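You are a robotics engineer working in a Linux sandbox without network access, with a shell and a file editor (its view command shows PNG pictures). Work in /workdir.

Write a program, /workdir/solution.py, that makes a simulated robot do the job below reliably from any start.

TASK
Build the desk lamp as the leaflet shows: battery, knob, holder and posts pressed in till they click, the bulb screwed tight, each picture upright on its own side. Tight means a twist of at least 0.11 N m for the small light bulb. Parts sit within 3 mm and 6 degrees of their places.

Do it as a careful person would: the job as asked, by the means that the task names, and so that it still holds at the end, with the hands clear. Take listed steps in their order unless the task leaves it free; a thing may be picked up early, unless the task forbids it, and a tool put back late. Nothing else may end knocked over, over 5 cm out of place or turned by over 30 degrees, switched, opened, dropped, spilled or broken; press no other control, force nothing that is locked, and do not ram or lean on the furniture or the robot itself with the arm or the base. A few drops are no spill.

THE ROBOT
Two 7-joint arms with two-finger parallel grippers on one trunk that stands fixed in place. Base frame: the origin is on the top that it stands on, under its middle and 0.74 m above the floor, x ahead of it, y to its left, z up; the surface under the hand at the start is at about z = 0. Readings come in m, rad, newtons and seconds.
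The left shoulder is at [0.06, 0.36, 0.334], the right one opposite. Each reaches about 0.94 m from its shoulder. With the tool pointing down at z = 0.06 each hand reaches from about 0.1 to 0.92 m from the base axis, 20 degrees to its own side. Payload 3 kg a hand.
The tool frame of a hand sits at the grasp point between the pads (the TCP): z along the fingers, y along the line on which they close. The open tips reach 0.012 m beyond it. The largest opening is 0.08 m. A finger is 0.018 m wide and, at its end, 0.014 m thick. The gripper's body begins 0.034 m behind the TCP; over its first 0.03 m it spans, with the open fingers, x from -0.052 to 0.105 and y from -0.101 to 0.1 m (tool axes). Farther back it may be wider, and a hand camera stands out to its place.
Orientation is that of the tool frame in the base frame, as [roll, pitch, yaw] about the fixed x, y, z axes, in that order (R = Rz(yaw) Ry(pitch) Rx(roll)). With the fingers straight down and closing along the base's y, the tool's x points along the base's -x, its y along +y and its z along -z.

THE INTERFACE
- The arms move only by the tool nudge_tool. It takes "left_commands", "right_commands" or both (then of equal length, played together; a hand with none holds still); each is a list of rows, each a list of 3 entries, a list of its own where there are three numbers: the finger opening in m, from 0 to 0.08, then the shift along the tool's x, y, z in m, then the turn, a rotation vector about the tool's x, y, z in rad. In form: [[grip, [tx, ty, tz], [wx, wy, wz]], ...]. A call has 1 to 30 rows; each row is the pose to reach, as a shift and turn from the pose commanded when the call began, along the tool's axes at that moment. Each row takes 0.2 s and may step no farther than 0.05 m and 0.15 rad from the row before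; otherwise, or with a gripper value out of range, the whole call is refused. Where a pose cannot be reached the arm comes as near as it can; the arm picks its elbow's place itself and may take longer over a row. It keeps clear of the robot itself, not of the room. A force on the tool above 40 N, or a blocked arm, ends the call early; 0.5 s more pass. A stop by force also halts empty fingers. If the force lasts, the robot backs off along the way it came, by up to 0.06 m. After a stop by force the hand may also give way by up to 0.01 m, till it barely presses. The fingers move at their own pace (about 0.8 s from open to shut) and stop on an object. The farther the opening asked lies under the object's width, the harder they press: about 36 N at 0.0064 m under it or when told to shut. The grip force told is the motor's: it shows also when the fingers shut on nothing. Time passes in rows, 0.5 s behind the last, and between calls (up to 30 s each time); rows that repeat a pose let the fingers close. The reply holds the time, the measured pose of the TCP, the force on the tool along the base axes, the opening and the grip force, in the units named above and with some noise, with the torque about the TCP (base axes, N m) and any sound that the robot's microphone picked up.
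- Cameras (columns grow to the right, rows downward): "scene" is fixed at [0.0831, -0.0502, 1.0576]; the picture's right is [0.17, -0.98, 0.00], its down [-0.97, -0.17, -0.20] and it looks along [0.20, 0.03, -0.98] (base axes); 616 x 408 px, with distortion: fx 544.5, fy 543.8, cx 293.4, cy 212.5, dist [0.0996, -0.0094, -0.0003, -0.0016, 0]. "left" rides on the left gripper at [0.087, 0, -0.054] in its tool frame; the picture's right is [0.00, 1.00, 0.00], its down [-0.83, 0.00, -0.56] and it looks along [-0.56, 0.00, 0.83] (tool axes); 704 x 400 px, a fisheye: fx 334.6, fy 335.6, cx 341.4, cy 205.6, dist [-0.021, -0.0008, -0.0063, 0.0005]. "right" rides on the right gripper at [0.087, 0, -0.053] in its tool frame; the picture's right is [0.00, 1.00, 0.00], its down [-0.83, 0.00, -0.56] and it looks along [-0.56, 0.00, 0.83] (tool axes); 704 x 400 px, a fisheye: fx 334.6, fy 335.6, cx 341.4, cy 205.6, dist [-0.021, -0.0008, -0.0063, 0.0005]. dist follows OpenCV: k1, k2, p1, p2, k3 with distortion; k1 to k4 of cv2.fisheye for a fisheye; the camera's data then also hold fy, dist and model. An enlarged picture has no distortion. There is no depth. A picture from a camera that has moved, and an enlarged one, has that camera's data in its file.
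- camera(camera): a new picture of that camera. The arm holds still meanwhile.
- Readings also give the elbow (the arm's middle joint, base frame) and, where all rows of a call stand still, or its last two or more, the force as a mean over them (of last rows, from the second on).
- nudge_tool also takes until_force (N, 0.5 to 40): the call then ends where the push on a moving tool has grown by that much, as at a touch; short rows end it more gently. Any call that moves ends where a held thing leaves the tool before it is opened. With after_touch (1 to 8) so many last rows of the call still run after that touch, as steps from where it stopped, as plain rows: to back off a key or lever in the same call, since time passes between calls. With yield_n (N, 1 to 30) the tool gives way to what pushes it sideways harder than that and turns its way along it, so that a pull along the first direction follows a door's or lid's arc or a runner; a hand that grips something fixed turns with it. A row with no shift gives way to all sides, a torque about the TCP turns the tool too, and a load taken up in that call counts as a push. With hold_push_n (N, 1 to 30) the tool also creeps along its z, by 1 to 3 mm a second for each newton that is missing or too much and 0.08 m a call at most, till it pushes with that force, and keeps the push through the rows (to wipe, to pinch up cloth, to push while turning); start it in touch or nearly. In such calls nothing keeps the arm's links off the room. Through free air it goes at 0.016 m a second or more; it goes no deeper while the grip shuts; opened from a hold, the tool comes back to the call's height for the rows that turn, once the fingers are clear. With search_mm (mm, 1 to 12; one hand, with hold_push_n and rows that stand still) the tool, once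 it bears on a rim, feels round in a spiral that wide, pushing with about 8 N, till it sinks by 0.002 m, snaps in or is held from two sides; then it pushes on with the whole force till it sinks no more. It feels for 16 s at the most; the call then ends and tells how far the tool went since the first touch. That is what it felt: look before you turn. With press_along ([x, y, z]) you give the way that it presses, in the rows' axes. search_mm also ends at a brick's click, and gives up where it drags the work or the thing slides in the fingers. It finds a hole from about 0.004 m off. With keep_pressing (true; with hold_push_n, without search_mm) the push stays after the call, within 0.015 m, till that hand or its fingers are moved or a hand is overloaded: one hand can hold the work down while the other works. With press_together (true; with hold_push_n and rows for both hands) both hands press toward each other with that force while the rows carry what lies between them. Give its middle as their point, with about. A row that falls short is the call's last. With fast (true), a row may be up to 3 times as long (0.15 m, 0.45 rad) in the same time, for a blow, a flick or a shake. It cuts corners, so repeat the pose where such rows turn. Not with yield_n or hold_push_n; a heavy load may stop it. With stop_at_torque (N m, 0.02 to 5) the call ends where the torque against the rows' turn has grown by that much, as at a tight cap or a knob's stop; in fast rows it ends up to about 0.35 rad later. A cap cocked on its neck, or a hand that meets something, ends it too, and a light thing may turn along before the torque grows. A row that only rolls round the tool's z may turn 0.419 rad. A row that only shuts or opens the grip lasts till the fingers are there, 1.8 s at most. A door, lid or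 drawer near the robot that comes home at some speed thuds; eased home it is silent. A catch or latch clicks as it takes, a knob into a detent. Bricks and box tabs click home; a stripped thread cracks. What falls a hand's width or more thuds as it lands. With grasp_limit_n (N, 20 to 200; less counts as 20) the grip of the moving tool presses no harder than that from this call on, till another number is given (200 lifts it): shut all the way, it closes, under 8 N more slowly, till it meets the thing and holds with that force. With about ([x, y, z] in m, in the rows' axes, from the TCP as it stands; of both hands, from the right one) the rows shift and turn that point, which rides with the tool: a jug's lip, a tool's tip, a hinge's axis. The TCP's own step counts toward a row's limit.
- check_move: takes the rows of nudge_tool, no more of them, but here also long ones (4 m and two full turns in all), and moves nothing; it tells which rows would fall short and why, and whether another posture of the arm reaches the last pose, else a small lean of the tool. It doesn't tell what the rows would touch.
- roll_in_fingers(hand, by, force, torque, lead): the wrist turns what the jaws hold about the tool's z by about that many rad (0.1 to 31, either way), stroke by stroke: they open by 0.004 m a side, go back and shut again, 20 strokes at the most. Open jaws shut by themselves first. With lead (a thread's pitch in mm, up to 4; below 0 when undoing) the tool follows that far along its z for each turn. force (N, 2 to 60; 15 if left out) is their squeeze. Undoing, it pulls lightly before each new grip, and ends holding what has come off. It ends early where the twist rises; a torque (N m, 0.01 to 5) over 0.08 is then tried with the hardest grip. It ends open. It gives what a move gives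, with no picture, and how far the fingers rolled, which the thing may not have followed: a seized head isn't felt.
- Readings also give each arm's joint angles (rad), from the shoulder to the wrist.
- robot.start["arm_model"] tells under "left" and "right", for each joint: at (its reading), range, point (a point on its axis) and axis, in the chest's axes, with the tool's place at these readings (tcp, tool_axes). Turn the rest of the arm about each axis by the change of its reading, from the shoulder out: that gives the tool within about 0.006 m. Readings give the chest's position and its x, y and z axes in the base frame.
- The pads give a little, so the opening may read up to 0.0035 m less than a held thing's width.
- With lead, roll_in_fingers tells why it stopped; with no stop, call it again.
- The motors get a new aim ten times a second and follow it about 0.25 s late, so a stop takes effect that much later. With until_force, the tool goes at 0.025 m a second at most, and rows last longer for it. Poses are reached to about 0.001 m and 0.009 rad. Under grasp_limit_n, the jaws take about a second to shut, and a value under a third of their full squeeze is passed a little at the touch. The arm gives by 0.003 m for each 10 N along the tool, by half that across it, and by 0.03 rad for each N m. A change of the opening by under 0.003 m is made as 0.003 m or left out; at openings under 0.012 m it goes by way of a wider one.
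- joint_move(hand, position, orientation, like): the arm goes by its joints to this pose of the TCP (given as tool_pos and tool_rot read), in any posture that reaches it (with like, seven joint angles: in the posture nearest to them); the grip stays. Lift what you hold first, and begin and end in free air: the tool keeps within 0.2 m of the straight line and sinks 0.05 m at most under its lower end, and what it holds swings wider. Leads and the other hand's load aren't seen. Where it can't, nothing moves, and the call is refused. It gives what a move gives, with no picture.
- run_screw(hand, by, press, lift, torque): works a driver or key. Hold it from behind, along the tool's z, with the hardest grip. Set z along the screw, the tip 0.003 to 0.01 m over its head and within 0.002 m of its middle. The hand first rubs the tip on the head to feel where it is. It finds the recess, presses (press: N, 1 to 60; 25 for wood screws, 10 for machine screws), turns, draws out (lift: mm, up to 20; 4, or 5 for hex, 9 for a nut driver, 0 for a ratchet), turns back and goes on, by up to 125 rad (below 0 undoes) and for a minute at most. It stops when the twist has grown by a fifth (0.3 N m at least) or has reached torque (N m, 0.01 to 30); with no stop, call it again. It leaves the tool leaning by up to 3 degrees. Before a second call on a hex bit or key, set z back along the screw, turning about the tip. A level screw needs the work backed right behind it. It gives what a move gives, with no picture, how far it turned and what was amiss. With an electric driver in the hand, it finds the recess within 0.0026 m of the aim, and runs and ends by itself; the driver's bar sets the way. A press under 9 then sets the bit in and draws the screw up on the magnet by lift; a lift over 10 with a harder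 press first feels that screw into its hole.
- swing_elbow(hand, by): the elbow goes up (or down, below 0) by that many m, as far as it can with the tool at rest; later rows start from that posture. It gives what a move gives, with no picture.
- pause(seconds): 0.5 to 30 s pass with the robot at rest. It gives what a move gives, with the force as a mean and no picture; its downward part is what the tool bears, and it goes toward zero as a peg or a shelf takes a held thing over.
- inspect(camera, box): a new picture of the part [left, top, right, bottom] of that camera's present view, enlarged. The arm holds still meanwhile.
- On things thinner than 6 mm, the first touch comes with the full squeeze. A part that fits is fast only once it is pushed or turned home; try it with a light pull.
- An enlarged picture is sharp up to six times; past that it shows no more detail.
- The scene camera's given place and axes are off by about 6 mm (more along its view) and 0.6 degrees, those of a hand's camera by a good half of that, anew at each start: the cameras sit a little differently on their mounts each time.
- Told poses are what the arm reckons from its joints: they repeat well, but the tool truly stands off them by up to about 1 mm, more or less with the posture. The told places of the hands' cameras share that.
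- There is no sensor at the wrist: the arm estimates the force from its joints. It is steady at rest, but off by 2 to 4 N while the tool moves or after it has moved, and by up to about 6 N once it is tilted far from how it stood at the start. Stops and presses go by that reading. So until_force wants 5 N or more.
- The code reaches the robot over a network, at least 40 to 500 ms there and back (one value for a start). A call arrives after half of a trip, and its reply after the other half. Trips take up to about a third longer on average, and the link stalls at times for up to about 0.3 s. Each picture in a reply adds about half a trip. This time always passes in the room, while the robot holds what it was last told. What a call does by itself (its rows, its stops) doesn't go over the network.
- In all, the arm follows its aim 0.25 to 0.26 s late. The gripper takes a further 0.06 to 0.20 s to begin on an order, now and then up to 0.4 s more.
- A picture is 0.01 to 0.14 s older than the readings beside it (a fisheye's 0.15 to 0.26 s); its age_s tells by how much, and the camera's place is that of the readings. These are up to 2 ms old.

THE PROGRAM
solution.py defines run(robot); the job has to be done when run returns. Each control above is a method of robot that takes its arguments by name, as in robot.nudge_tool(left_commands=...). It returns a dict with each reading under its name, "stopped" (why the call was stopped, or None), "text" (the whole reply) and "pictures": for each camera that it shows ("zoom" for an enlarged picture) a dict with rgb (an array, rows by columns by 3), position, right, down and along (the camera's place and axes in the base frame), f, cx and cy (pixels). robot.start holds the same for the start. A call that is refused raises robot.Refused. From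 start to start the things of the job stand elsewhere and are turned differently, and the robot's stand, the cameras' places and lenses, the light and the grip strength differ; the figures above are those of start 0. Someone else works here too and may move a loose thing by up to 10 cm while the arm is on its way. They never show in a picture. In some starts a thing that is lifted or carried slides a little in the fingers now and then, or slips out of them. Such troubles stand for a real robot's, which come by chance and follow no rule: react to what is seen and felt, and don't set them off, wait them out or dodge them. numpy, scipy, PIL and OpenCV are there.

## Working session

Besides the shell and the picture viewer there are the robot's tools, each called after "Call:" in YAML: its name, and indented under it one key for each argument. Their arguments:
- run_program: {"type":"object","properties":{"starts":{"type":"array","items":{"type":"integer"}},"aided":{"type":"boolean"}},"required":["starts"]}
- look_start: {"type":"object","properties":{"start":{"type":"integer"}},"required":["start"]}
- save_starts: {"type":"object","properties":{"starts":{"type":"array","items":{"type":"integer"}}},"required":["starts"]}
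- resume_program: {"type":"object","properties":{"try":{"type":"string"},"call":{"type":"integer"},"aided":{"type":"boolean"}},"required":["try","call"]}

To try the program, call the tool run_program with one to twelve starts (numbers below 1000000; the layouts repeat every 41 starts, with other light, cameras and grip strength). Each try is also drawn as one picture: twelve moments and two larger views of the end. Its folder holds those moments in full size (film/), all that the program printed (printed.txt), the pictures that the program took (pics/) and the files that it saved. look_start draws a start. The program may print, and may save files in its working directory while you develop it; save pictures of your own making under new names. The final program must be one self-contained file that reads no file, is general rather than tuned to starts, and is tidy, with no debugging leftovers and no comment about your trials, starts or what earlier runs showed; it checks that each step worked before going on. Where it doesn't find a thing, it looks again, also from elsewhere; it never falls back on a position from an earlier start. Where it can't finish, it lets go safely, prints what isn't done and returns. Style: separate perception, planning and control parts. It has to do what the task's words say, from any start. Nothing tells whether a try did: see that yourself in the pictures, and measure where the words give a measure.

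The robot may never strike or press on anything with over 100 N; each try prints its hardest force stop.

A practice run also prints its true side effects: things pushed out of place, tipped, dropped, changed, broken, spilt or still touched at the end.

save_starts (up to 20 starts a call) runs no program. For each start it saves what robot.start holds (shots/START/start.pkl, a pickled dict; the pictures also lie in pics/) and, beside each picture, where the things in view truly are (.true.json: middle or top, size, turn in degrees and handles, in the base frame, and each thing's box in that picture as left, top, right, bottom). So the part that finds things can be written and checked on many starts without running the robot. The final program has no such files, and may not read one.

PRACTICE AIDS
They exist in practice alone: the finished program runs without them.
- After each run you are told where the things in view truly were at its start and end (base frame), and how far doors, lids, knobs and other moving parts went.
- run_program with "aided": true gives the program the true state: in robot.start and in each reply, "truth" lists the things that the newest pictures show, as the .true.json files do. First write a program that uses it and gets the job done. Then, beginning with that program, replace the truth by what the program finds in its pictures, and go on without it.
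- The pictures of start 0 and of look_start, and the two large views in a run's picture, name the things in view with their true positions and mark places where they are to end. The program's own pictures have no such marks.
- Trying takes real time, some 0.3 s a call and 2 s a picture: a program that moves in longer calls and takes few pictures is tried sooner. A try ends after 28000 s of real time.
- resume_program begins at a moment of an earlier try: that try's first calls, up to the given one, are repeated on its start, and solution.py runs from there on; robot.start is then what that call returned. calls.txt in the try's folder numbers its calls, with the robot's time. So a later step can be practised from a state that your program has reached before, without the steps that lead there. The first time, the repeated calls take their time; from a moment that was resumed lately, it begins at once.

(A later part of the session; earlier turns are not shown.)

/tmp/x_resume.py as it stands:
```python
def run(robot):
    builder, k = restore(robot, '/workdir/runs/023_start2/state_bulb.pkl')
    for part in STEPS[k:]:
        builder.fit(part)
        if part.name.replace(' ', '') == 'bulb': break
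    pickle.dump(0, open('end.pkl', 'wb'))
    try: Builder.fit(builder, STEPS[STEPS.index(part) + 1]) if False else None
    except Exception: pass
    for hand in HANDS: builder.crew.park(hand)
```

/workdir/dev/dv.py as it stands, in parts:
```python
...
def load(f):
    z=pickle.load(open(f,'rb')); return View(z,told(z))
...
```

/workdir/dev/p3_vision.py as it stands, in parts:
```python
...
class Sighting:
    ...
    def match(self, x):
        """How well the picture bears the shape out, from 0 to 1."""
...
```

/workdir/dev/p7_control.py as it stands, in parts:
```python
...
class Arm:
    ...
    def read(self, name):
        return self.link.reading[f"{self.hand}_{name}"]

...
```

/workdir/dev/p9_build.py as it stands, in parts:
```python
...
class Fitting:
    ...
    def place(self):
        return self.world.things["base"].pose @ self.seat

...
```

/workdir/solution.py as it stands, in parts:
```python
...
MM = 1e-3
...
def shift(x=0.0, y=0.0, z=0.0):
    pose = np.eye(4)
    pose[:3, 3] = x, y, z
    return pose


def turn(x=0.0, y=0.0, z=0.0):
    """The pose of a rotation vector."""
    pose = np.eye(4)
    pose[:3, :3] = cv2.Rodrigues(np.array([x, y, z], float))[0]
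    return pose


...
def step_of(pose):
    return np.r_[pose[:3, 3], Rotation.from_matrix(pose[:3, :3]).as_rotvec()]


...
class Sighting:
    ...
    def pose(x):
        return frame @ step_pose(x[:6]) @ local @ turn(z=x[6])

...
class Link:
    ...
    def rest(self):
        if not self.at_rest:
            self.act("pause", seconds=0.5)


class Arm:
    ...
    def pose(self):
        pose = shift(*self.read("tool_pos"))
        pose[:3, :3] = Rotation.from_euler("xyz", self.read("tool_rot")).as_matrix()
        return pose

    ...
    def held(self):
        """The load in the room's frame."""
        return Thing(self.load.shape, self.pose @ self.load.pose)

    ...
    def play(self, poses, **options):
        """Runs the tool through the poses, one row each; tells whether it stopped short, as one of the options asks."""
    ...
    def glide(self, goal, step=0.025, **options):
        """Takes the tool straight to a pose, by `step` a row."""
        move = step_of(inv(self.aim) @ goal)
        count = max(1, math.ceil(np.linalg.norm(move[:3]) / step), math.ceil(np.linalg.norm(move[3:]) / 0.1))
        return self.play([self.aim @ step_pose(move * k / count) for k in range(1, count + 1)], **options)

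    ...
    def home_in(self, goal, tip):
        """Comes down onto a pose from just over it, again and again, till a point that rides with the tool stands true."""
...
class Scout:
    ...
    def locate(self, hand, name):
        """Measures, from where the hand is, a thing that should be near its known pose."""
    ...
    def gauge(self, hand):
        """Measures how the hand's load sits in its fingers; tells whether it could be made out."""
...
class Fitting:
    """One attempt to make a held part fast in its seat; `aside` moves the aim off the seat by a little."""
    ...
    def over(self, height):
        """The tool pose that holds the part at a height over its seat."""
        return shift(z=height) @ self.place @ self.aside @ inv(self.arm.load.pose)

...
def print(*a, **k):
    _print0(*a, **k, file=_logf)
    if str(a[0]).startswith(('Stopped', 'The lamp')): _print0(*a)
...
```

View /workdir/tmp/a.png

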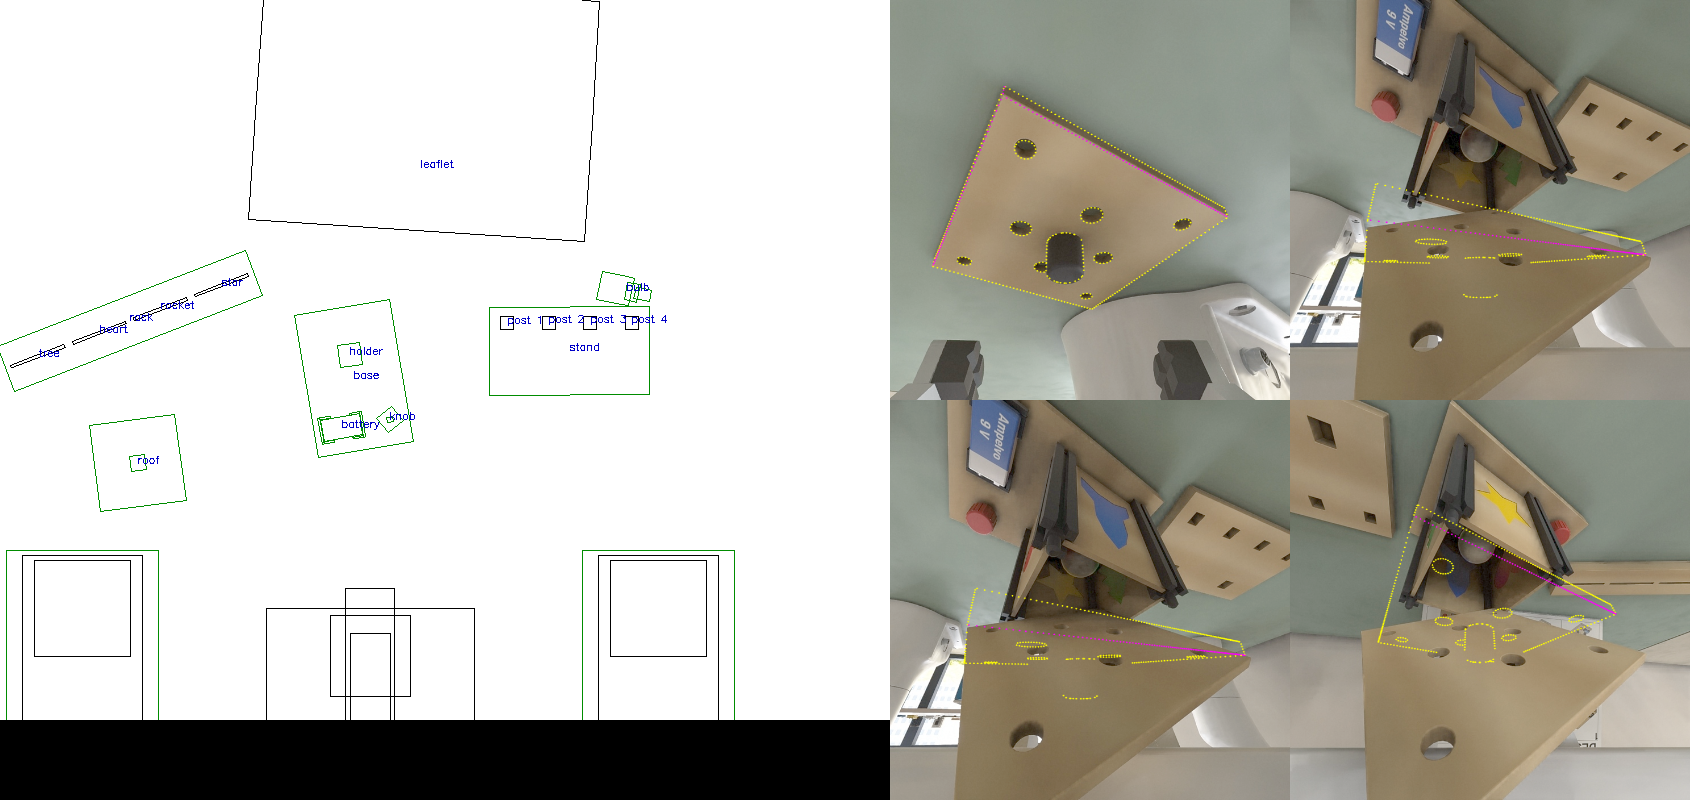

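```bash
cd /workdir/dev; cat p3_vision.py
```

```text
# ======================================================================================
# Perception: pictures, their colours, and fitting shapes to them
# ======================================================================================

# Mean and spread of log(red / green), log(blue / green) and log brightness, each less the table's.
TINTS = [(TABLE, (0.0, -0.01, -0.05), (0.035, 0.06, 0.4)), (TABLE, (0.05, -0.08, -0.4), (0.04, 0.06, 0.3)),
         (WHITE, (0.14, 0.07, 0.25), (0.045, 0.08, 0.4)), (WOOD, (0.33, -0.25, -0.05), (0.07, 0.09, 0.4)),
         (DARK, (0.14, 0.08, -1.0), (0.08, 0.15, 0.25)), (DARK, (0.3, -0.15, -1.6), (0.2, 0.3, 0.4)),
         (RED, (1.1, 0.0, -0.6), (0.3, 0.12, 0.5)), (BLUE, (-0.3, 0.6, -0.5), (0.2, 0.17, 0.5)),
         (GREEN, (-0.6, -0.68, -0.3), (0.2, 0.15, 0.5)), (YELLOW, (0.35, -1.3, -0.4), (0.12, 0.4, 0.6))]


def contrast(change):
    """The size of a change in red, green and blue; a change of hue counts for more than one of brightness."""
    return np.sqrt(change.mean(-1) ** 2 + 4 * change.var(-1))


class View:
    """An enlarged (distortion-free) picture with the pose of its camera: x right, y down, z ahead.

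    `balance` is the table's tint in this camera; `hands` are the robot's own parts that may be in the way."""

    def __init__(self, picture, pose, balance=None, hands=()):
        self.rgb, self.pose, self.hands = picture["rgb"], pose, list(hands)
        self.f, self.centre = picture["f"], np.array([picture["cx"], picture["cy"]])
        self.size = np.array(self.rgb.shape[1::-1])
        self._blurred = {}
        self.balance = self._table_tint() if balance is None else balance

    def blurred(self, sigma):
        if sigma not in self._blurred:
            self._blurred[sigma] = cv2.GaussianBlur(self.rgb.astype(np.float32), (0, 0), sigma)
        return self._blurred[sigma]

    def _tints(self):
        red, green, blue = np.log(self.blurred(1.5) + 4).transpose(2, 0, 1)
        return np.stack([red - green, blue - green, (red + green + blue) / 3])

    def _table_tint(self):
        tints = self._tints()[:, ::4, ::4].reshape(3, -1)
        return np.median(tints[:, tints[0] < np.percentile(tints[0], 55)], axis=1)

    @cached_property
    def colours(self):
        tints = self._tints()
        cost = [sum(((t - float(zero + m)) / s) ** 2 + 2 * math.log(s) for t, zero, m, s in zip(tints, self.balance, mean, spread))
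                for _, mean, spread in TINTS]
        return np.array([colour for colour, _, _ in TINTS], np.uint8)[np.argmin(cost, axis=0)]

    def edge_maps(self, width):
        """For normals at 0, 45, 90 and 135 degrees: how clear an edge lies within about `width` px of each pixel."""
        image, maps = np.log(self.blurred(1.5) + 12), []
        down, across = np.gradient(image, axis=(0, 1))
        for angle in np.arange(4) * math.pi / 4:
            slope = contrast(math.cos(angle) * across + math.sin(angle) * down)
            near = cv2.dilate(slope ** 2 / (slope ** 2 + 0.02 ** 2), np.ones((int(width) | 1,) * 2, np.uint8))
            maps.append(cv2.GaussianBlur(near, (0, 0), width / 2))
        return np.array(maps)

    def colours_at(self, pixels):
        x, y = np.moveaxis(np.clip(pixels.round().astype(int), 0, self.size - 1), -1, 0)
        return self.colours[y, x]

    def pixels(self, points):
        """Where points given in the camera's frame appear."""
        return self.f * points[..., :2] / np.maximum(points[..., 2:], 1e-3) + self.centre

    def shows(self, pixels, border=3):
        return ((pixels > border) & (pixels < self.size - 1 - border)).all(-1)

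    def hidden(self, points, things):
        """Which of the points (room frame) lie behind one of the things or the hands."""
        return np.any([thing.hides(self.pose[:3, 3], points) for thing in [*things, *self.hands]], axis=0)

    def flattened(self, centre, count, pitch, things=()):
        """The colours on a level grid of 2 * count + 1 points a side, rows along y.

        It holds ANY where tall things are in the way, and where low ones account for the colour."""
        steps = np.arange(-count, count + 1) * pitch
        points = centre + np.stack([*np.meshgrid(steps, steps), np.zeros((len(steps),) * 2)], -1).reshape(-1, 3)
        pixels = self.pixels(apply(inv(self.pose), points))
        colours, seen = self.colours_at(pixels), self.shows(pixels)
        for thing in [*things, *self.hands]:
            doubted = seen & ((colours == thing.shape.main_colour) | (thing.corners[:, 2].max() > 0.05))
            seen[doubted] = ~thing.hides(self.pose[:3, 3], points[doubted])
        return np.where(seen, colours, ANY).reshape(len(steps), -1)


@dataclass
class Outline:
    """Samples of a shape's visible edges: in the shape's frame, in the picture, and what lies inside them."""
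    points: np.ndarray
    pixels: np.ndarray
    normals: np.ndarray
    edge: np.ndarray
    colour: np.ndarray
    rim: np.ndarray

    @property
    def weights(self):
        """What each sample counts for in a match: more on the rim, and more if its direction is rare."""
        weight = np.where(self.rim, 1, 0.3)
        weight = weight / ((self.normals @ self.normals.T) ** 8 @ weight + 10)
        return weight / (weight.sum() + 0.1)


def outline(view, shape, pose, blockers=(), count=400):
    """The outline of a shape whose pose is given in the camera's frame."""
    eye = inv(pose)[:3, 3]
    a, b = shape.edges[:, 0], shape.edges[:, 1]
    front = np.einsum("ij,ikj->ik", eye - a, shape.edges[:, 2:]) > 0
    rim = front[:, 0] != front[:, 1]
    edges = np.flatnonzero(rim | (front[:, 0] & shape.sharp))
    ends = view.pixels(apply(pose, shape.edges[edges, :2]))
    length = np.minimum(np.linalg.norm(ends[:, 1] - ends[:, 0], axis=1), 3000)
    total = np.cumsum(length)
    at = np.arange(1, total[-1], min(max(total[-1] / count, 2.5), 12))
    which = np.searchsorted(total, at)
    edge = edges[which]
    points = b[edge] + ((total[which] - at) / length[which])[:, None] * (a[edge] - b[edge])
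    seen = apply(pose, points)
    pixels = view.pixels(seen)
    keep = view.shows(pixels) & (seen[:, 2] > 0.02)
    keep[keep] = ~shape.hides(eye, points[keep]) & ~view.hidden(apply(view.pose, seen[keep]), blockers)
    edge, points, pixels = edge[keep], points[keep], pixels[keep]
    along = unit(view.pixels(apply(pose, points + 1e-4 * unit(b[edge] - a[edge]))) - pixels)
    normals = along[:, ::-1] * (1, -1)
    inward = view.pixels(apply(pose, points + 1e-4 * unit(shape.inside[edge] - points))) - pixels
    normals *= np.where((inward * normals).sum(1) > 0, -1, 1)[:, None]
    return Outline(points, pixels, normals, edge, shape.colour[edge], rim[edge])


def find_edges(view, line, reach):
    """For each sample of an outline: how far outward the picture's edge lies (px), and how clear it is."""
    step = max(1.0, reach / 8)
    steps = np.arange(-math.ceil(reach / step) - 3, math.ceil(reach / step) + 4) * step
    image = view.blurred(0.7 if step < 2 else 1.5 if step < 4 else 3.0)
    places = line.pixels[:, None] + steps[:, None] * line.normals[:, None]
    sideways = 2 * step * line.normals[:, None, ::-1] * (1, -1)
    profile = sum(cv2.remap(image, (places + k * sideways).astype(np.float32), None, cv2.INTER_LINEAR,
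                            borderMode=cv2.BORDER_REPLICATE) for k in (-1, 0, 1)) / 3
    slope = contrast((profile[:, 2:] - profile[:, :-2]) / (profile.mean((1, 2), keepdims=True) + 12))
    before, here, after = slope[:, 1:-3], slope[:, 2:-2], slope[:, 3:-1]
    own = (view.colours_at(places) == line.colour[:, None]) | (line.colour == ANY)[:, None]
    suits = np.where(own[:, :-6], 1, 0.4) * np.where(own[:, 6:] & line.rim[:, None], 0.6, 1)
    clear = suits * here ** 2 / (here ** 2 + 0.05 ** 2) * ((here >= before) & (here > after))
    merit = clear * np.sqrt(here) * np.exp(-0.7 * (steps[3:-3] / reach) ** 2)
    best, rows = merit.argmax(1), np.arange(len(merit))
    before, here, after = before[rows, best], here[rows, best], after[rows, best]
    fine = np.clip(0.5 * (after - before) / np.maximum(2 * here - before - after, 1e-6), -0.5, 0.5)
    return steps[3:-3][best] + fine * step, clear[rows, best]


@dataclass
class Sighting:
    """A shape in a view. `place` gives its pose in the camera's frame for the unknowns of a fit."""
    view: View
    shape: Shape
    place: object
    blockers: list = field(default_factory=list)

    def edges(self, x, reach):
        """The outline, the picture's edges within `reach` (m) of it, and that reach in px."""
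        pose = self.place(x)
        line = outline(self.view, self.shape, pose, self.blockers)
        if len(line.points) < 8:
            return None
        window = float(np.clip(reach * self.view.f / apply(pose, line.points)[:, 2].mean(), 2.0, 60.0))
        return (line, *find_edges(self.view, line, window), window)

    def match(self, x):
        """How well the picture bears the shape out, from 0 to 1."""
        found = self.edges(x, 1.0 * MM)
        if found is None:
            return 0.0
        line, offset, clear, window = found
        return float(line.weights @ (clear / (1 + (offset / (0.5 * window)) ** 4)))


def match_of(view, shape, pose, blockers=()):
    return Sighting(view, shape, lambda _: inv(view.pose) @ pose, blockers).match(None)


def likeliest(view, thing, poses, count):
    """Of many poses near a thing's own, the few distinct ones that lay its outline best on the picture's edges."""
    line = outline(view, thing.shape, inv(view.pose) @ thing.pose, count=250)
    seen = inv(view.pose) @ poses
    pixels = view.pixels(line.points @ seen[:, :3, :3].transpose(0, 2, 1) + seen[:, None, :3, 3])
    x, y = np.moveaxis(np.clip(pixels.round().astype(int), 0, view.size - 1), -1, 0)
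    facing = np.round(np.arctan2(*line.normals.T[::-1]) * 4 / math.pi).astype(int) % 4
    scores, best = view.edge_maps(5)[facing, y, x] @ line.weights, []
    for _ in range(count):
        best.append(int(np.argmax(scores)))
        scores[np.abs(pixels - pixels[best[-1]]).max((1, 2), initial=0) < 15] = -1
    return poses[best]


def adjust(sightings, spread, reaches):
    """Finds the unknowns (zero, give or take `spread`) that lay the sighted shapes on the pictures' edges.

    `reaches` are the distances (m) within which edges are looked for, round by round."""
    spread = np.asarray(spread, float)
    x = np.zeros(len(spread))
    for reach in reaches:
        found = [(s, *edges) for s in sightings if (edges := s.edges(x, reach))]
        for _ in range(3):
            gram, pull = np.diag(spread ** -2), -x / spread ** 2
            for s, line, offset, clear, window in found:
                def miss(at):
                    moved = s.view.pixels(apply(s.place(at), line.points)) - line.pixels
                    return offset - (moved * line.normals).sum(1)
                now = miss(x)
                jac = np.stack([(now - miss(x + d)) * 1e5 for d in 1e-5 * np.eye(len(x))], 1)
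                weight = clear * np.where(line.rim, 1, 0.4) / (1 + (now / (0.35 * window)) ** 2) ** 2 / window ** 2
                gram += jac.T @ (jac * weight[:, None])
                pull += jac.T @ (now * weight)
            x = x + np.linalg.solve(gram, pull)
    return x


def narrowing(reach):
    """Reaches for `adjust`, from the given one down to a fine one."""
    return np.geomspace(reach, 0.45 * MM, 3 + int(math.log(max(reach / MM, 1)) / 0.5))


def refine(views, thing, frame, spread, reach, blockers=()):
    """Fits a thing that may be off by `spread`: along and about the frame's axes, then about its own z.

    Returns its pose and how well it matches."""
    local = inv(frame) @ thing.pose

    def pose(x):
        return frame @ step_pose(x[:6]) @ local @ turn(z=x[6])

    sightings = [Sighting(view, thing.shape, lambda x, back=inv(view.pose): back @ pose(x), blockers) for view in views]
    x = adjust(sightings, np.maximum(spread, 1e-6), narrowing(reach))
    return pose(x), max(s.match(x) for s in sightings)


def silhouette(view, thing, centre, count, pitch):
    """The thing's colours as they would show on the grid of `View.flattened`; TABLE beside it."""
    eye, out = view.pose[:3, 3], np.full((2 * count + 1,) * 2, TABLE, np.uint8)
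    for piece in thing.shape.pieces:
        rays = apply(thing.pose, piece.points) - eye
        if isinstance(piece, Mark) and rays[0] @ thing.pose[:3, :3] @ piece.normal > 0:
            continue
        level = eye[:2] + rays[:, :2] * (centre[2] - eye[2]) / np.minimum(rays[:, 2:], -0.02)
        corners = (16 * ((level - centre[:2]) / pitch + count)).round().astype(np.int32)
        cv2.fillPoly(out, [corners if isinstance(piece, Mark) else cv2.convexHull(corners)], piece.colour, cv2.LINE_8, 4)
    return out


def search(view, shape, stances, around, radius, blockers=()):
    """Slides the shape, in each stance (a pose at the origin), over the picture near a place.

    Returns (score, pose) for each stance, best first; a score of 1 means that all colours agree."""
    pitch = max(shape.radius / 40, radius / 70, 0.6 * MM)
    count, slide = int(1.45 * shape.radius / pitch) + 4, int(radius / pitch)
    maps, found = {}, []
    for stance in stances:
        middle = apply(stance, shape.middle)
        centre = np.array([*around[:2], round(min(middle[2], 0.02), 2)])
        if centre[2] not in maps:
            flat = view.flattened(centre, count + slide, pitch, blockers)
            maps[centre[2]] = {c: np.where(flat == ANY, 0.4, flat == c).astype(np.float32) for c in shape.colours}
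        pose = shift(*(centre - middle)[:2]) @ stance
        drawn = silhouette(view, Thing(shape, pose), centre, count, pitch)
        body = (drawn != TABLE).astype(np.uint8)
        halo = cv2.dilate(body, np.ones((9, 9), np.uint8)) - body
        areas = {c: max(int((drawn == c).sum()), 1) for c in maps[centre[2]]}
        score = 0
        for colour, area in areas.items():
            weights = (drawn == colour) * area ** -0.3 / sum(a ** 0.7 for a in areas.values())
            weights = weights - (colour == shape.main_colour) * 0.8 * halo / max(halo.sum(), 1)
            score = score + cv2.matchTemplate(maps[centre[2]][colour], weights.astype(np.float32), cv2.TM_CCORR)
        _, best, _, at = cv2.minMaxLoc(score)
        found.append((best, shift(*(np.array(at) - slide) * pitch) @ pose))
    return sorted(found, key=lambda f: -f[0])
```

```bash
cd /workdir/dev; cat p4_find.py; for r in ../runs/027* ../runs/028*; do echo -n "$(basename $r) $(grep -c "snap'" $r/log.txt) $(grep -o "'heard': '[^']*'" $r/log.txt | grep -v "'snap'" | sort | uniq -c | tr '\n' ' ' | tr -s ' '); "; done
```

```text
# ======================================================================================
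# Perception: finding things
# ======================================================================================

# By how much a thing may be off what is believed: along x, y, z, about x, y, z, and about its own axis.
RESTING = (0.01, 0.01, 0.7 * MM, 0.008, 0.008, 0.2, 0.0)
NEARLY = (0.004, 0.004, 0.8 * MM, 0.008, 0.008, 0.05, 0.0)
TUMBLED = (0.01, 0.01, 0.004, 0.08, 0.08, 0.2, 0.0)
SEATED = (0.001, 0.001, 0.003, 0.03, 0.03, 0.03, 0.0)
LODGED = (0.003, 0.003, 0.003, 0.06, 0.06, 0.06, 0.0)
IN_HAND = (0.002, 0.4 * MM, 0.002, 0.012, 0.05, 0.02, 0.0)
IN_OTHER_HAND = (0.002, 0.001, 0.002, 0.015, 0.05, 0.02, 0.0)
TABLE_MIDDLE, TABLE_STEPS, TABLE_PITCH = np.array([0.3, 0.0, 0.012]), 140, 0.005


@dataclass
class Find:
    score: float
    thing: Thing


def respin(view, thing, frame, spread, blockers=()):
    """Fits the turn of a round thing, which may have rolled, about its own axis; returns its pose and how well it matches."""
    angles = np.radians(np.arange(-40, 50, 8))
    merit = [match_of(view, thing.shape, thing.pose @ turn(z=angle), blockers) - 0.05 * abs(angle) for angle in angles]
    pose = thing.pose @ turn(z=angles[np.argmax(merit)])
    return refine([view], Thing(thing.shape, pose), frame, (*spread[:6], 0.1), 1.5 * MM, blockers)


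def settle(view, thing, spread, reach, blockers=()):
    """Fits a resting thing to a view."""
    frame = shift(*thing.middle)
    pose, match = refine([view], thing, frame, spread, reach, blockers)
    return respin(view, Thing(HOLDER, pose), frame, spread, blockers) if thing.shape is HOLDER else (pose, match)


def spot(view, shape, around, radius, blockers=()):
    """The likeliest pose of a shape that rests within `radius` of a place."""
    best = Find(0.0, None)
    for score, pose in search(view, shape, STANCES[shape.kind], around, radius, blockers)[:3]:
        if score > max(0.3, best.score):
            pose, match = settle(view, Thing(shape, pose), RESTING, 0.002 + 0.05 * shape.radius, blockers)
            best = max(best, Find(score * (0.5 + 0.5 * match), Thing(shape, pose)), key=lambda find: find.score)
    return best


def patches(view, shape, colour, blockers):
    """Places on the table that show about as much of a colour as the shape would."""
    mask = (view.flattened(TABLE_MIDDLE, TABLE_STEPS, TABLE_PITCH, blockers) == colour).astype(np.float32)
    size = int(min(1.2 * shape.radius, 0.09) / TABLE_PITCH) + 1
    share = cv2.blur(mask, (size, size)) - cv2.blur(mask, (3 * size, 3 * size))
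    for _ in range(10):
        _, most, _, at = cv2.minMaxLoc(share)
        if most < 0.12:
            return
        cv2.circle(share, at, int(shape.radius / TABLE_PITCH) + 1, 0, -1)
        place = TABLE_MIDDLE[:2] + (np.array(at) - TABLE_STEPS) * TABLE_PITCH
        if 0 < place[0] < 0.78 and abs(place[1]) < 0.66:
            yield place


def find_things(views, shapes, known):
    """Looks for the named shapes all over the table; `known` things are ruled out. Returns those found."""
    finds = [(name, spot(view, shape, place, 0.01 + min(shape.radius, 0.12), known))
             for name, shape in shapes.items() for view in views for place in patches(view, shape, shape.main_colour, known)]
    found = {}
    for name, find in sorted(finds, key=lambda pair: -pair[1].score):
        if find.score > 0.5 and name not in found and not any(overlap(find.thing, other) for other in found.values()):
            found[name] = find.thing
    return found


def overlap(a, b):
    def covers(thing, point):
        return (np.abs(apply(inv(thing.pose), point) - thing.shape.middle) < thing.shape.high - thing.shape.middle + 0.004).all()
    return covers(a, b.middle) or covers(b, a.middle)


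def leads(views, shape, known):
    """Rough poses at which a lost part may be lying, the likeliest first."""
    finds = [search(view, shape, TUMBLES[shape], place, 0.01 + shape.radius, known)[0]
             for view in views for colour in shape.colours for place in patches(view, shape, colour, known)]
    things = []
    for score, pose in sorted(finds, key=lambda find: -find[0]):
        if score > 0.3 and not any(overlap(Thing(shape, pose), other) for other in things):
            things.append(Thing(shape, pose))
    return things


def propped(thing, others, eye):
    """The pose of a thing that seems, from the eye, to lie on the table, if it really lies or leans on the others."""
    shape, middle = thing.shape, thing.middle
    points = apply(thing.pose, shape.low + (shape.high - shape.low) * np.mgrid[0:1:9j, 0:1:9j, 0:1:9j].reshape(3, -1).T)
    ground = np.zeros(len(points))
    for other, corners in [(other, corners) for other in others for corners in other.shape.bulk]:
        if (top := apply(other.pose, corners)[:, 2].max()) < 0.05:
            local = apply(inv(other.pose), points)
            over = ((local > corners.min(0)) & (local < corners.max(0)))[:, :2].all(1)
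            ground[over] = np.maximum(ground[over], top)
    levers = np.c_[np.ones(len(points)), points[:, 1] - middle[1], middle[0] - points[:, 0]]
    lift, *tilt = linprog((1, 0, 0), -levers, np.maximum(points[:, 2], 0) - ground, bounds=[(0, 1), *[(-0.5, 0.5)] * 2]).x
    return shift(*middle + (eye - middle) * lift / (eye - middle)[2]) @ turn(*tilt) @ shift(*-middle) @ thing.pose


def study(views, lead, known):
    """How a lost part lies near a lead, going by close views of which the first is from above."""
    shape, finds = lead.shape, []
    for _, flat in search(views[0], shape, TUMBLES[shape], lead.middle, 0.035, known)[:6]:
        raised = propped(Thing(shape, flat), known, views[0].pose[:3, 3])
        for pose in [flat, raised] if gap(flat, raised)[0] > MM else [flat]:
            pose, _ = refine(views, Thing(shape, pose), shift(*apply(pose, shape.middle)), TUMBLED, 0.005, known)
            agreement = [search(view, shape, [pose], apply(pose, shape.middle), 0, known)[0][0]
                         * (0.5 + 0.5 * match_of(view, shape, pose, known)) for view in views]
            finds.append(Find(float(np.mean(agreement)), Thing(shape, pose)))
    return max(finds, key=lambda find: find.score)


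def find_leaflet(views):
    finds = [spot(view, LEAFLET_FOOT, (0.56, 0.06), 0.2) for view in views]
    best = max(finds, key=lambda find: find.score)
    if best.score < 0.15:
        return None
    return Thing(LEAFLET, refine(views, Thing(LEAFLET, best.thing.pose), shift(*best.thing.middle), RESTING, 0.008)[0])


def right_edge(views):
    """The y at which the table ends on the right, or None if no view shows it."""
    for view in views:
        flat = view.flattened(TABLE_MIDDLE * (1, 1, 0), TABLE_STEPS, TABLE_PITCH)[:, TABLE_STEPS - 25:TABLE_STEPS + 25]
        first = int(np.argmax((flat == TABLE).mean(1) > 0.5))
        if first > 3 and (flat[first - 3] != ANY).mean() > 0.5:
            return TABLE_MIDDLE[1] + (first - TABLE_STEPS) * TABLE_PITCH
    return None


def panels_in(rack, views):
    """In which slot each panel stands, going by the pictures' colours; None if the views don't tell."""
    poses, names = [rack.pose @ shift(*np.array(place) * MM) for place in RACK_PLACES], list(PANELS)
    face = np.stack(np.meshgrid(np.linspace(-25, 25, 11), 0, np.linspace(28, 85, 11)), -1).reshape(-1, 3) * MM
    votes = np.zeros((len(poses), len(names)))
    for view in views:
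        for k, pose in enumerate(poses):
            pixels = view.pixels(apply(inv(view.pose) @ pose, face))
            facing = abs(unit(apply(inv(pose), view.pose[:3, 3]))[1])
            seen = view.colours_at(pixels)[view.shows(pixels)]
            votes[k] += [facing * (seen == PANELS[name].pieces[1].colour).sum() for name in names]
    slots, which = linear_sum_assignment(votes, maximize=True)
    if (votes[slots, which] < 3).sum() > 1:
        return None
    return {names[k]: Thing(PANELS[names[k]], poses[slot]) for slot, k in zip(slots, which)}


def calibrate(views, base):
    """From views of the base by one hand: the correction to its camera's mount, and the base's pose."""
    fits = [(view, *refine([view], base, base.pose, (0.01, 0.01, 0.01, 0.03, 0.03, 0.03, 0), 0.01)) for view in views]
    seen = [(view.pose, inv(view.pose) @ pose) for view, pose, match in fits if match > 0.5]
    if len(seen) < 3:
        return None
    level = flat_pose(*base.pose[:2, 3], yaw_of(base.pose))
    noise = np.array([0.2, 0.2, 0.3, 1.5, 1.5, 0.7]) * MM
    doubt = np.array([3, 3, 5, 7, 7, 7, 20, 20, 0.4, 1.5, 1.5, 100]) * MM

    def misses(x):
        back, mount = inv(level @ step_pose(x[6:])), step_pose(x[:6])
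        return np.concatenate([step_of(back @ camera @ mount @ pose) / noise for camera, pose in seen] + [x / doubt])

    fit = least_squares(misses, np.zeros(12), x_scale=MM, loss="soft_l1", f_scale=2.0)
    if np.sqrt(np.mean(fit.fun ** 2)) > 2.5:
        return None
    return step_pose(fit.x[:6]), level @ step_pose(fit.x[6:])


def in_fingers(view, held, tool, spread=IN_HAND):
    """Fits a held thing, which may have slid or swung between the pads; returns its pose and how well it matches."""
    shape, local = held.shape, inv(tool) @ held.pose
    step = 1.2 * MM / np.linalg.norm(apply(local, shape.points), axis=1).max()
    swings = np.array([turn(y=k * step) for k in range(-int(0.25 / step), int(0.25 / step) + 1)])
    slides = np.array([shift(x * MM, 0, z * MM) for x in range(-4, 5) for z in range(-6, 14)])
    starts = list(likeliest(view, held, (tool @ slides[:, None] @ swings @ local).reshape(-1, 4, 4), 5))
    if shape is ROOF:
        spread, spins = (*spread[:6], 0.1), np.array([turn(z=angle) for angle in np.arange(-0.5, 0.5, step)])
        poses = tool @ slides[80:100:2, None, None] @ swings[::2, None] @ local @ spins
        starts += list(likeliest(view, held, poses.reshape(-1, 4, 4), 3))
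    best = refine([view], held, tool, spread, 0.002)
    needed = best[1] + 0.03
    for pose in starts:
        for reach in (0.002, 0.001):
            pose, match = refine([view], Thing(shape, pose), tool, spread, reach)
        if match > needed:
            best, needed = (pose, match), match
    return respin(view, Thing(shape, best[0]), tool, spread) if shape is HOLDER else best


def in_seat(view, thing, blockers, spread=SEATED):
    """Fits a thing that should be in its seat, but may stand proud; returns its pose and how well it matches."""
    best = refine([view], thing, thing.pose, spread, 0.003, blockers)
    for height in (0.004, 0.008):
        other = refine([view], Thing(thing.shape, shift(z=height) @ thing.pose), thing.pose, spread, 0.003, blockers)
        best = other if other[1] > best[1] + 0.1 else best
    return best
027_start10 7 ; 027_start11 7 ; 027_start2 7 ; 027_start6 7 ; 027_start7 7 ; 027_start8 7 ; 028_start0 6 ; 028_start12 7 ; 028_start13 7 ; 028_start14 7 ; 028_start15 7 ; 028_start16 7 ; 028_start17 7 ; 028_start18 7 ; 028_start19 3 ; 028_start9 7 ; 
```

```bash
cd /workdir/dev; cat resume.sh build.sh; cat > x_probe.py <<'E'


def _probe(self, feel):
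    arm = self.arm
    def one(dx, dy, yaw=0.0):
        self.aside = shift(dx * MM, dy * MM) @ turn(z=yaw)
        arm.home_in(self.over(0.011), arm.load.pose[:3, 3])
        at = step_of(inv(self.place) @ arm.held.pose)
        stopped = arm.play([self.over(h) for h in np.arange(0.0105, 0.002, -0.0007)], until_force=6.0)
        arm.link.rest()
        end = step_of(inv(self.place) @ arm.held.pose)
        print('PROBE aim %.1f %.1f at' % (dx, dy), at * 1e3, 'end', end[:3] * 1e3, 'stop', stopped, 'clicked', self.clicked)
        arm.glide(shift(z=0.017 - self.proud) @ arm.aim, 0.003)
        before = self.place
        self.scout.locate(arm.hand, 'base'); self.scout.gauge(arm.hand)
        print('PROBE      base moved', step_of(inv(before) @ self.place)[[0, 1, 5]] * 1e3)
    for dx, dy in PROBES:
        one(dx, dy)
        if self.clicked: break
    raise SystemExit
PROBES = [(dx, dy) for dx in (0.8,) for dy in (-1.5, -1, -.5, 0, .5, 1, 1.5)] + [(dx, 0) for dx in (-1.5, -.8, 0, 1.6, 2.4, 3.2)]
Fitting.insert = _probe
_run1 = run
E
./resume.sh 028_start18 battery battery x_probe.py; tail -20 ../solution.py
```

```text
#!/bin/bash
# usage: resume.sh run part [last-part] [extra files]   -> builds a solution that goes on from the saved state
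cd /workdir/dev; run=$1; part=$2; last=$3; shift 3
cat > /tmp/x_resume.py <<EOF
def run(robot):
    builder, k = restore(robot, '/workdir/runs/$run/state_$part.pkl')
    for part in STEPS[k:]:
        builder.fit(part)
        if part.name.replace(' ', '') == '$last': break
    pickle.dump(0, open('end.pkl', 'wb'))
    try: Builder.fit(builder, STEPS[STEPS.index(part) + 1]) if False else None
    except Exception: pass
    for hand in HANDS: builder.crew.park(hand)
EOF
./build.sh x_debug.py /tmp/x_resume.py "$@"
python3 -c "
import pickle; print('resume at call', pickle.load(open('/workdir/runs/$run/state_$part.pkl','rb'))['calls'])"
#!/bin/bash
# usage: build.sh extra-files...
cd /workdir/dev; cat p[0-9]_*.py "$@" > ../solution.py; python3 -m py_compile ../solution.py
resume at call 65
    arm = self.arm
    def one(dx, dy, yaw=0.0):
        self.aside = shift(dx * MM, dy * MM) @ turn(z=yaw)
        arm.home_in(self.over(0.011), arm.load.pose[:3, 3])
        at = step_of(inv(self.place) @ arm.held.pose)
        stopped = arm.play([self.over(h) for h in np.arange(0.0105, 0.002, -0.0007)], until_force=6.0)
        arm.link.rest()
        end = step_of(inv(self.place) @ arm.held.pose)
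        print('PROBE aim %.1f %.1f at' % (dx, dy), at * 1e3, 'end', end[:3] * 1e3, 'stop', stopped, 'clicked', self.clicked)
        arm.glide(shift(z=0.017 - self.proud) @ arm.aim, 0.003)
        before = self.place
        self.scout.locate(arm.hand, 'base'); self.scout.gauge(arm.hand)
        print('PROBE      base moved', step_of(inv(before) @ self.place)[[0, 1, 5]] * 1e3)
    for dx, dy in PROBES:
        one(dx, dy)
        if self.clicked: break
    raise SystemExit
PROBES = [(dx, dy) for dx in (0.8,) for dy in (-1.5, -1, -.5, 0, .5, 1, 1.5)] + [(dx, 0) for dx in (-1.5, -.8, 0, 1.6, 2.4, 3.2)]
Fitting.insert = _probe
_run1 = run
```

```bash
cd /workdir/dev; sed -i 's/    raise SystemExit/    raise _Done/; s/^_run1 = run/class _Done(Exception): pass\n_run1 = run\ndef run(robot):\n    try: _run1(robot)\n    except _Done: pass/' x_probe.py; ./resume.sh 028_start18 battery battery x_probe.py
```

```text
resume at call 65
```

Call:
resume_program:
  try: "028_start18"
  call: 65
  aided: true

```text
start 18: the program ran to its end; ended at 364 s after 181 calls; force stops 0; side effects: lp battery is still touched; picture: runs/029_start18/film.png
truly, at the start (base frame, m): lamp base middle [0.3, 0.084, 0.018], turned -93.0 degrees; green tree panel middle [0.383, 0.493, 0.059], turned -68.0 degrees; blue rocket panel middle [0.445, 0.341, 0.059], turned -68.0 degrees; yellow star panel middle [0.476, 0.265, 0.059], turned -68.0 degrees; red heart panel middle [0.412, 0.416, 0.059], turned -68.0 degrees; lamp roof middle [0.102, 0.178, 0.012], turned -78.0 degrees; corner post middle [0.445, -0.104, 0.072], turned -82.0 degrees; corner post middle [0.452, -0.155, 0.072], turned -82.0 degrees; corner post middle [0.459, -0.207, 0.072], turned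 -82.0 degrees; corner post middle [0.467, -0.258, 0.072], turned -82.0 degrees; bulb holder middle [0.293, -0.158, 0.014], turned 10.0 degrees; small light bulb middle [0.448, 0.004, 0.014], turned 45.0 degrees; lamp battery middle [0.13, 0.051, 0.009], turned 140.0 degrees; dimmer knob middle [0.382, -0.024, 0.009], turned -136.0 degrees; panel stand middle [0.428, 0.378, 0.01], turned -68.0 degrees; lamp leaflet middle [0.65, 0.028, 0.133], turned -90.0 degrees
truly, at the end (base frame, m): lamp base middle [0.3, 0.084, 0.018], turned -93.0 degrees; green tree panel middle [0.383, 0.493, 0.059], turned -68.0 degrees; blue rocket panel middle [0.445, 0.341, 0.059], turned -68.0 degrees; yellow star panel middle [0.476, 0.265, 0.059], turned -68.0 degrees; red heart panel middle [0.412, 0.416, 0.059], turned -68.0 degrees; lamp roof middle [0.102, 0.178, 0.012], turned -78.0 degrees; corner post middle [0.445, -0.104, 0.072], turned -82.0 degrees; corner post middle [0.452, -0.155, 0.072], turned -82.0 degrees; corner post middle [0.459, -0.207, 0.072], turned -82.0 degrees; corner post middle [0.467, -0.258, 0.072], turned -82.0 degrees; bulb holder middle [0.293, -0.158, 0.014], turned 10.0 degrees; small light bulb middle [0.448, 0.004, 0.014], turned 45.0 degrees; lamp battery middle [0.243, 0.11, 0.045], turned -93.0 degrees; dimmer knob middle [0.382, -0.024, 0.009], turned -136.0 degrees; panel stand middle [0.428, 0.378, 0.01], turned -68.0 degrees; lamp parts stand middle [0.421, -0.186, 0.009], turned -82.0 degrees
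```

```bash
cd /workdir/dev; r=$(ls -d ../runs/* | tail -1); echo $r; grep PROBE $r/log.txt | paste - - | sed 's/PROBE//g; s/  */ /g'
```

```text
../runs/029_start18
 aim 0.8 -1.5 at [ 0.79 -1.31 11.52 4.57 -3.96 2.8 ] end [ 0.39 -1.13 9.92] stop True clicked False	 base moved [ 0.26 0.1 -0.16]
 aim 0.8 -1.0 at [ 0.49 -0.91 11.4 -2.01 6.74 4.61] end [ 0.29 -0.94 9.9 ] stop True clicked False	 base moved [-0.16 0.14 0.87]
 aim 0.8 -0.5 at [ 0.91 -0.32 10.98 -3.06 -3.24 -4.89] end [ 0.4 -0.15 7.38] stop True clicked False	 base moved [ 0.38 -0.11 1.37]
 aim 0.8 0.0 at [ 1.01 0.03 10.94 4.26 -2.95 1.95] end [0.3 0.09 7.44] stop True clicked False	 base moved [0.01 0. 0.92]
 aim 0.8 0.5 at [ 0.46 0.98 11.13 -2.74 4.29 1.65] end [ 0.48 -0.11 7.63] stop True clicked False	 base moved [0.42 0.04 2.48]
 aim 0.8 1.0 at [ 1.03 1. 11.42 5.26 -2.77 -0.9 ] end [ 0.41 1.27 10.02] stop True clicked False	 base moved [ 0.16 -0.15 0.97]
 aim 0.8 1.5 at [ 0.57 1.31 11.79 -2.6 -4.11 -1.23] end [ 0.17 1.29 10.39] stop True clicked False	 base moved [0.1 0.05 0.72]
 aim -1.5 0.0 at [-1.41 0.1 10.75 -1.81 4.78 -1.39] end [-0.61 0.14 8.95] stop True clicked False	 base moved [-1.08 -0.05 -3. ]
 aim -0.8 0.0 at [-0.95 -0.18 11.01 -2.41 4.95 1.71] end [-0.98 -0.08 7.51] stop True clicked False	 base moved [-1.32 -0.23 -5.97]
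 aim 0.0 0.0 at [-0.07 0.13 11.01 4.72 -3.98 -2.18] end [0.13 0.14 7.61] stop True clicked False	 base moved [ 0.18 0.02 -1.35]
 aim 1.6 0.0 at [ 1.35 0.18 11.27 -1.22 -4.32 0.17] end [0.95 0.23 7.47] stop True clicked False	 base moved [ 1.16 -0.38 9.58]
 aim 2.4 0.0 at [ 2.18 0.18 11.05 -2.65 4.21 -0.24] end [2.38 0.09 5.15] stop True clicked False	 base moved [-0.18 0.12 0.37]
 aim 3.2 0.0 at [ 3.05 0.2 11.23 4.24 3.76 -1.32] end [2.66 0.18 4.83] stop True clicked False	 base moved [ 0.06 -0.29 -1.18]
```

```bash
cd /workdir/dev; python3 - <<'E'
s=open('x_probe.py').read()
s=s.replace("        arm.glide(shift(z=0.017", """        push = shift(z=-0.0018) @ arm.pose
        arm.aim = arm.pose
        rows = [shift(*self.place[:3, :3] @ (-dx * MM * k / 16, 0.002 * math.sin(k * math.pi / 8), 0)) @ push for k in range(17)]
        arm.play([push, push] + rows); arm.link.rest()
        print('PROBE rubbed', step_of(inv(self.place) @ arm.held.pose)[:3] * 1e3, 'F', arm.read('force'))
        arm.glide(shift(z=0.017""")
s=s.replace("for dx, dy in PROBES:\n        one(dx, dy)","for p in PROBES:\n        one(*p)")
s=s.replace("PROBES = [(dx, dy) for dx in (0.8,) for dy in (-1.5, -1, -.5, 0, .5, 1, 1.5)] + [(dx, 0) for dx in (-1.5, -.8, 0, 1.6, 2.4, 3.2)]",
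 "PROBES = [(.8, -1.5), (.8, -1), (.8, 0), (.8, 1), (.8, 1.5), (.8, 1, .015), (.8, -1, .02), (.8, 0, .03), (.8, 0, -.03), (2.4, 1), (-1, 1), (-1, -1)]")
open('x_probe.py','w').write(s)
E
./resume.sh 028_start18 battery battery x_probe.py
```

```text
resume at call 65
```

Call:
resume_program:
  try: "028_start18"
  call: 65

```text
start 18: the program ran to its end; ended at 410 s after 195 calls; force stops 0; side effects: lp battery is still touched; picture: runs/030_start18/film.png
truly, at the start (base frame, m): lamp base middle [0.3, 0.084, 0.018], turned -93.0 degrees; green tree panel middle [0.383, 0.493, 0.059], turned -68.0 degrees; blue rocket panel middle [0.445, 0.341, 0.059], turned -68.0 degrees; yellow star panel middle [0.476, 0.265, 0.059], turned -68.0 degrees; red heart panel middle [0.412, 0.416, 0.059], turned -68.0 degrees; lamp roof middle [0.102, 0.178, 0.012], turned -78.0 degrees; corner post middle [0.445, -0.104, 0.072], turned -82.0 degrees; corner post middle [0.452, -0.155, 0.072], turned -82.0 degrees; corner post middle [0.459, -0.207, 0.072], turned -82.0 degrees; corner post middle [0.467, -0.258, 0.072], turned -82.0 degrees; bulb holder middle [0.293, -0.158, 0.014], turned 10.0 degrees; small light bulb middle [0.448, 0.004, 0.014], turned 45.0 degrees; lamp battery middle [0.13, 0.051, 0.009], turned 140.0 degrees; dimmer knob middle [0.382, -0.024, 0.009], turned -136.0 degrees; panel stand middle [0.428, 0.378, 0.01], turned -68.0 degrees; lamp leaflet middle [0.65, 0.028, 0.133], turned -90.0 degrees
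truly, at the end (base frame, m): lamp base middle [0.297, 0.085, 0.018], turned -93.0 degrees; green tree panel middle [0.383, 0.493, 0.059], turned -68.0 degrees; blue rocket panel middle [0.445, 0.341, 0.059], turned -68.0 degrees; yellow star panel middle [0.476, 0.265, 0.059], turned -68.0 degrees; red heart panel middle [0.412, 0.416, 0.059], turned -68.0 degrees; lamp roof middle [0.102, 0.178, 0.012], turned -78.0 degrees; corner post middle [0.445, -0.104, 0.072], turned -82.0 degrees; corner post middle [0.452, -0.155, 0.072], turned -82.0 degrees; corner post middle [0.459, -0.207, 0.072], turned -82.0 degrees; corner post middle [0.467, -0.258, 0.072], turned -82.0 degrees; bulb holder middle [0.293, -0.158, 0.014], turned 10.0 degrees; small light bulb middle [0.448, 0.004, 0.014], turned 45.0 degrees; lamp battery middle [0.24, 0.113, 0.045], turned -93.0 degrees; dimmer knob middle [0.382, -0.024, 0.009], turned -136.0 degrees; panel stand middle [0.428, 0.378, 0.01], turned -68.0 degrees; lamp parts stand middle [0.421, -0.186, 0.009], turned -82.0 degrees
```

```bash
cd /workdir/dev; r=$(ls -d ../runs/* | tail -1); echo $r; grep PROBE $r/log.txt | paste - - - | sed 's/PROBE//g; s/  */ /g; s/clicked False//'
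```

```text
../runs/030_start18
 aim 0.8 -1.5 at [ 0.73 -1.8 10.92 -1.28 5.06 2.86] end [ 0.42 -1.61 9.82] stop True 	 rubbed [ 0.1 -1.34 8.52] F [-1.4, 1.6, -0.6]	 base moved [-0.26 -1.68 5.19]
 aim 0.8 -1.0 at [ 0.76 -1.23 11.29 -2.67 -6.63 -1.95] end [ 0.36 -1.35 9.79] stop True 	 rubbed [-0.07 -1.92 9.69] F [-3.0, -0.6, 5.7]	 base moved [-0.15 -0.21 -3.07]
 aim 0.8 0.0 at [ 0.59 -0.03 11.55 -1.65 4.56 1.35] end [0.28 0.05 8.55] stop True 	 rubbed [0.1 0.12 7.35] F [-0.7, -0.1, 2.7]	 base moved [-0.1 0.27 1.67]
 aim 0.8 1.0 at [ 1.09 1.15 11.42 8.32 -3.99 2.51] end [1.5 0.98 9.92] stop True 	 rubbed [0.7 0.98 9.92] F [-1.4, -1.9, 5.6]	 base moved [ 0.55 -0.27 4.01]
 aim 0.8 1.5 at [ 0.66 1.35 11.15 2.56 -3.31 5.28] end [0.27 1.25 9.85] stop True 	 rubbed [-0.07 0.96 9.85] F [-1.7, -3.1, 4.2]	 base moved [-0.4 0.02 -1.18]
 aim 0.8 1.0 at [ 0.81 0.95 10.97 3.34 3.4 7.38] end [0.71 1.04 9.97] stop True 	 rubbed [0.07 0.85 9.97] F [-3.1, -1.2, 4.9]	 base moved [-0.06 -0.14 -0.96]
 aim 0.8 -1.0 at [ 1.11 -1.11 11.02 -5.81 1.2 23.51] end [ 0.21 -1.18 9.81] stop True 	 rubbed [ 0.16 -0.65 9.21] F [1.4, 0.1, 0.9]	 base moved [ 0.05 0.19 -0.24]
 aim 0.8 0.0 at [ 0.76 -0.29 11.39 2.38 2.27 29.51] end [ 0.35 0.02 10.09] stop True 	 rubbed [ 0.19 0.34 10. ] F [-0.7, -1.3, 5.5]	 base moved [-0. -0.09 -0.85]
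 aim 0.8 0.0 at [ 0.51 -0.18 11.26 -3.69 -2.22 -22.47] end [0.31 0.01 9.96] stop True 	 rubbed [-0.55 -0.35 8.46] F [0.6, -0.7, 0.7]	 base moved [-0.56 -0.47 -6.87]
 aim 2.4 1.0 at [ 2.36 1.05 11.54 -0.06 3.97 3.13] end [ 1.96 1.15 10.04] stop True 	 rubbed [0.56 0.55 8.85] F [-1.9, 0.1, 1.6]	 base moved [0.46 0.12 3.6 ]
 aim -1.0 1.0 at [-0.9 1.23 10.48 2.83 -0.38 -3.04] end [-1.48 1.2 10.08] stop True 	 rubbed [-0.15 0.37 8.78] F [-1.9, -1.3, 1.4]	 base moved [-0.48 -0.09 -3.85]
 aim -1.0 -1.0 at [-1.04 -0.83 11.22 -1.73 6.78 1.1 ] end [-1.25 -0.77 10.22] stop True 	 rubbed [-0.22 -1.08 8.32] F [1.5, -0.4, 2.0]	 base moved [-0.51 -0.65 3.16]
```

```bash
cd /workdir/dev; cat > /tmp/s.py <<'E'
import re,glob,collections
R=collections.defaultdict(list)
for r in sorted(glob.glob('/workdir/runs/02[78]_*')):
    part=None; z0=None; zl=None; out=None
    for l in open(r+'/log.txt'):
        if l.startswith('====='): part=l.split()[1]; continue
        m=re.match(r' *(\d+) +[\d.]+ (\w+) +\w+ +\w+ +\[ *([-\d.]+) +([-\d.]+) +([-\d.]+) *\]',l)
        if not m: continue
        who,z=m[2],float(m[5])
        if who=='home_in': z0=z
        elif who=='lower': zl=z
        elif z0 is not None and zl is not None:
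            R[part].append('%.1f'%(z0-zl)); z0=zl=None
for p,v in R.items(): print(p,' '.join(v))
E
python3 /tmp/s.py; for r in ../runs/02[78]_*; do awk '/^=====/{p=$2} /press_home.*(32.0|12.0)/{printf "%s%s ", p, ($0~/snap/?"*":"")} /limit at 40/{printf "[40N %s %s] ",p,$3}' $r/log.txt; echo -n "| "; done
```

```text
battery 2.9 3.6 1.0 3.9 3.0 2.3 1.3 2.0 0.9 3.8 4.2 3.4 1.7 2.6 1.3 4.3 1.6 3.6 1.4 4.2
knob 10.7 12.1 11.0 2.7 3.0 11.3 11.4 10.8 2.8 11.4 11.8 11.7 3.2 11.1 11.7 11.0
holder 7.1 6.9 7.7 7.3 7.5 7.6 6.3 7.0 7.5 7.9 6.9 7.4 7.4 6.3 7.7 6.8
bulb 9.4 9.1 9.9 9.4 9.6 9.2 9.8 10.3 9.8 9.5 10.1 9.6 8.9 9.6 9.3
post 11.3 11.5 12.1 12.1 11.6 11.2 11.6 10.8 12.0 11.0 12.0 11.1 11.9 11.3 11.7 11.3 12.1 12.2 12.1 11.7 12.1 11.6 12.1 12.3 11.8 10.9 11.4 10.9 11.9 11.4 11.3 11.7 11.3 11.3 10.9 11.2 11.3 11.8 12.2 11.7 11.4 12.0 11.6 11.7 11.7 11.1 11.6 11.7 11.4 2.0 11.1 11.2 12.1 10.6 11.1 11.5 10.9 11.5 11.8 11.9
tree 112.0 111.6 111.9 112.1 111.0 111.3 111.9 112.1 112.2 111.7 111.9 111.9 110.8 110.6 111.0
rocket 110.4 110.6 111.2 110.6 111.0 111.8 111.0 110.6 111.4 112.5 111.4 110.9 110.4 111.0 111.5
star 111.5 111.7 111.3 111.0 110.7 109.8 112.4 111.9 111.9 110.8 111.2 112.5 111.2 110.9 111.7
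heart 111.5 111.6 111.0 111.6 110.3 111.7 111.5 111.4 111.0 112.7 111.8 111.1 111.1 111.6 110.8
roof 11.9 11.3 11.7 11.8 12.1 12.2 12.2 12.3 11.8 11.6 11.9 11.7 3.6 0.1 12.1 11.5
| holder* rocket star heart | [40N battery insert] battery holder* | knob* | tree star heart | holder* | battery battery battery battery battery battery battery battery battery battery battery battery battery battery battery battery holder* | holder* | tree rocket star heart | | [40N battery insert] | | holder holder holder* | [40N battery close_on] rocket | | [40N holder insert] rocket heart [40N roof close_on] | 
```

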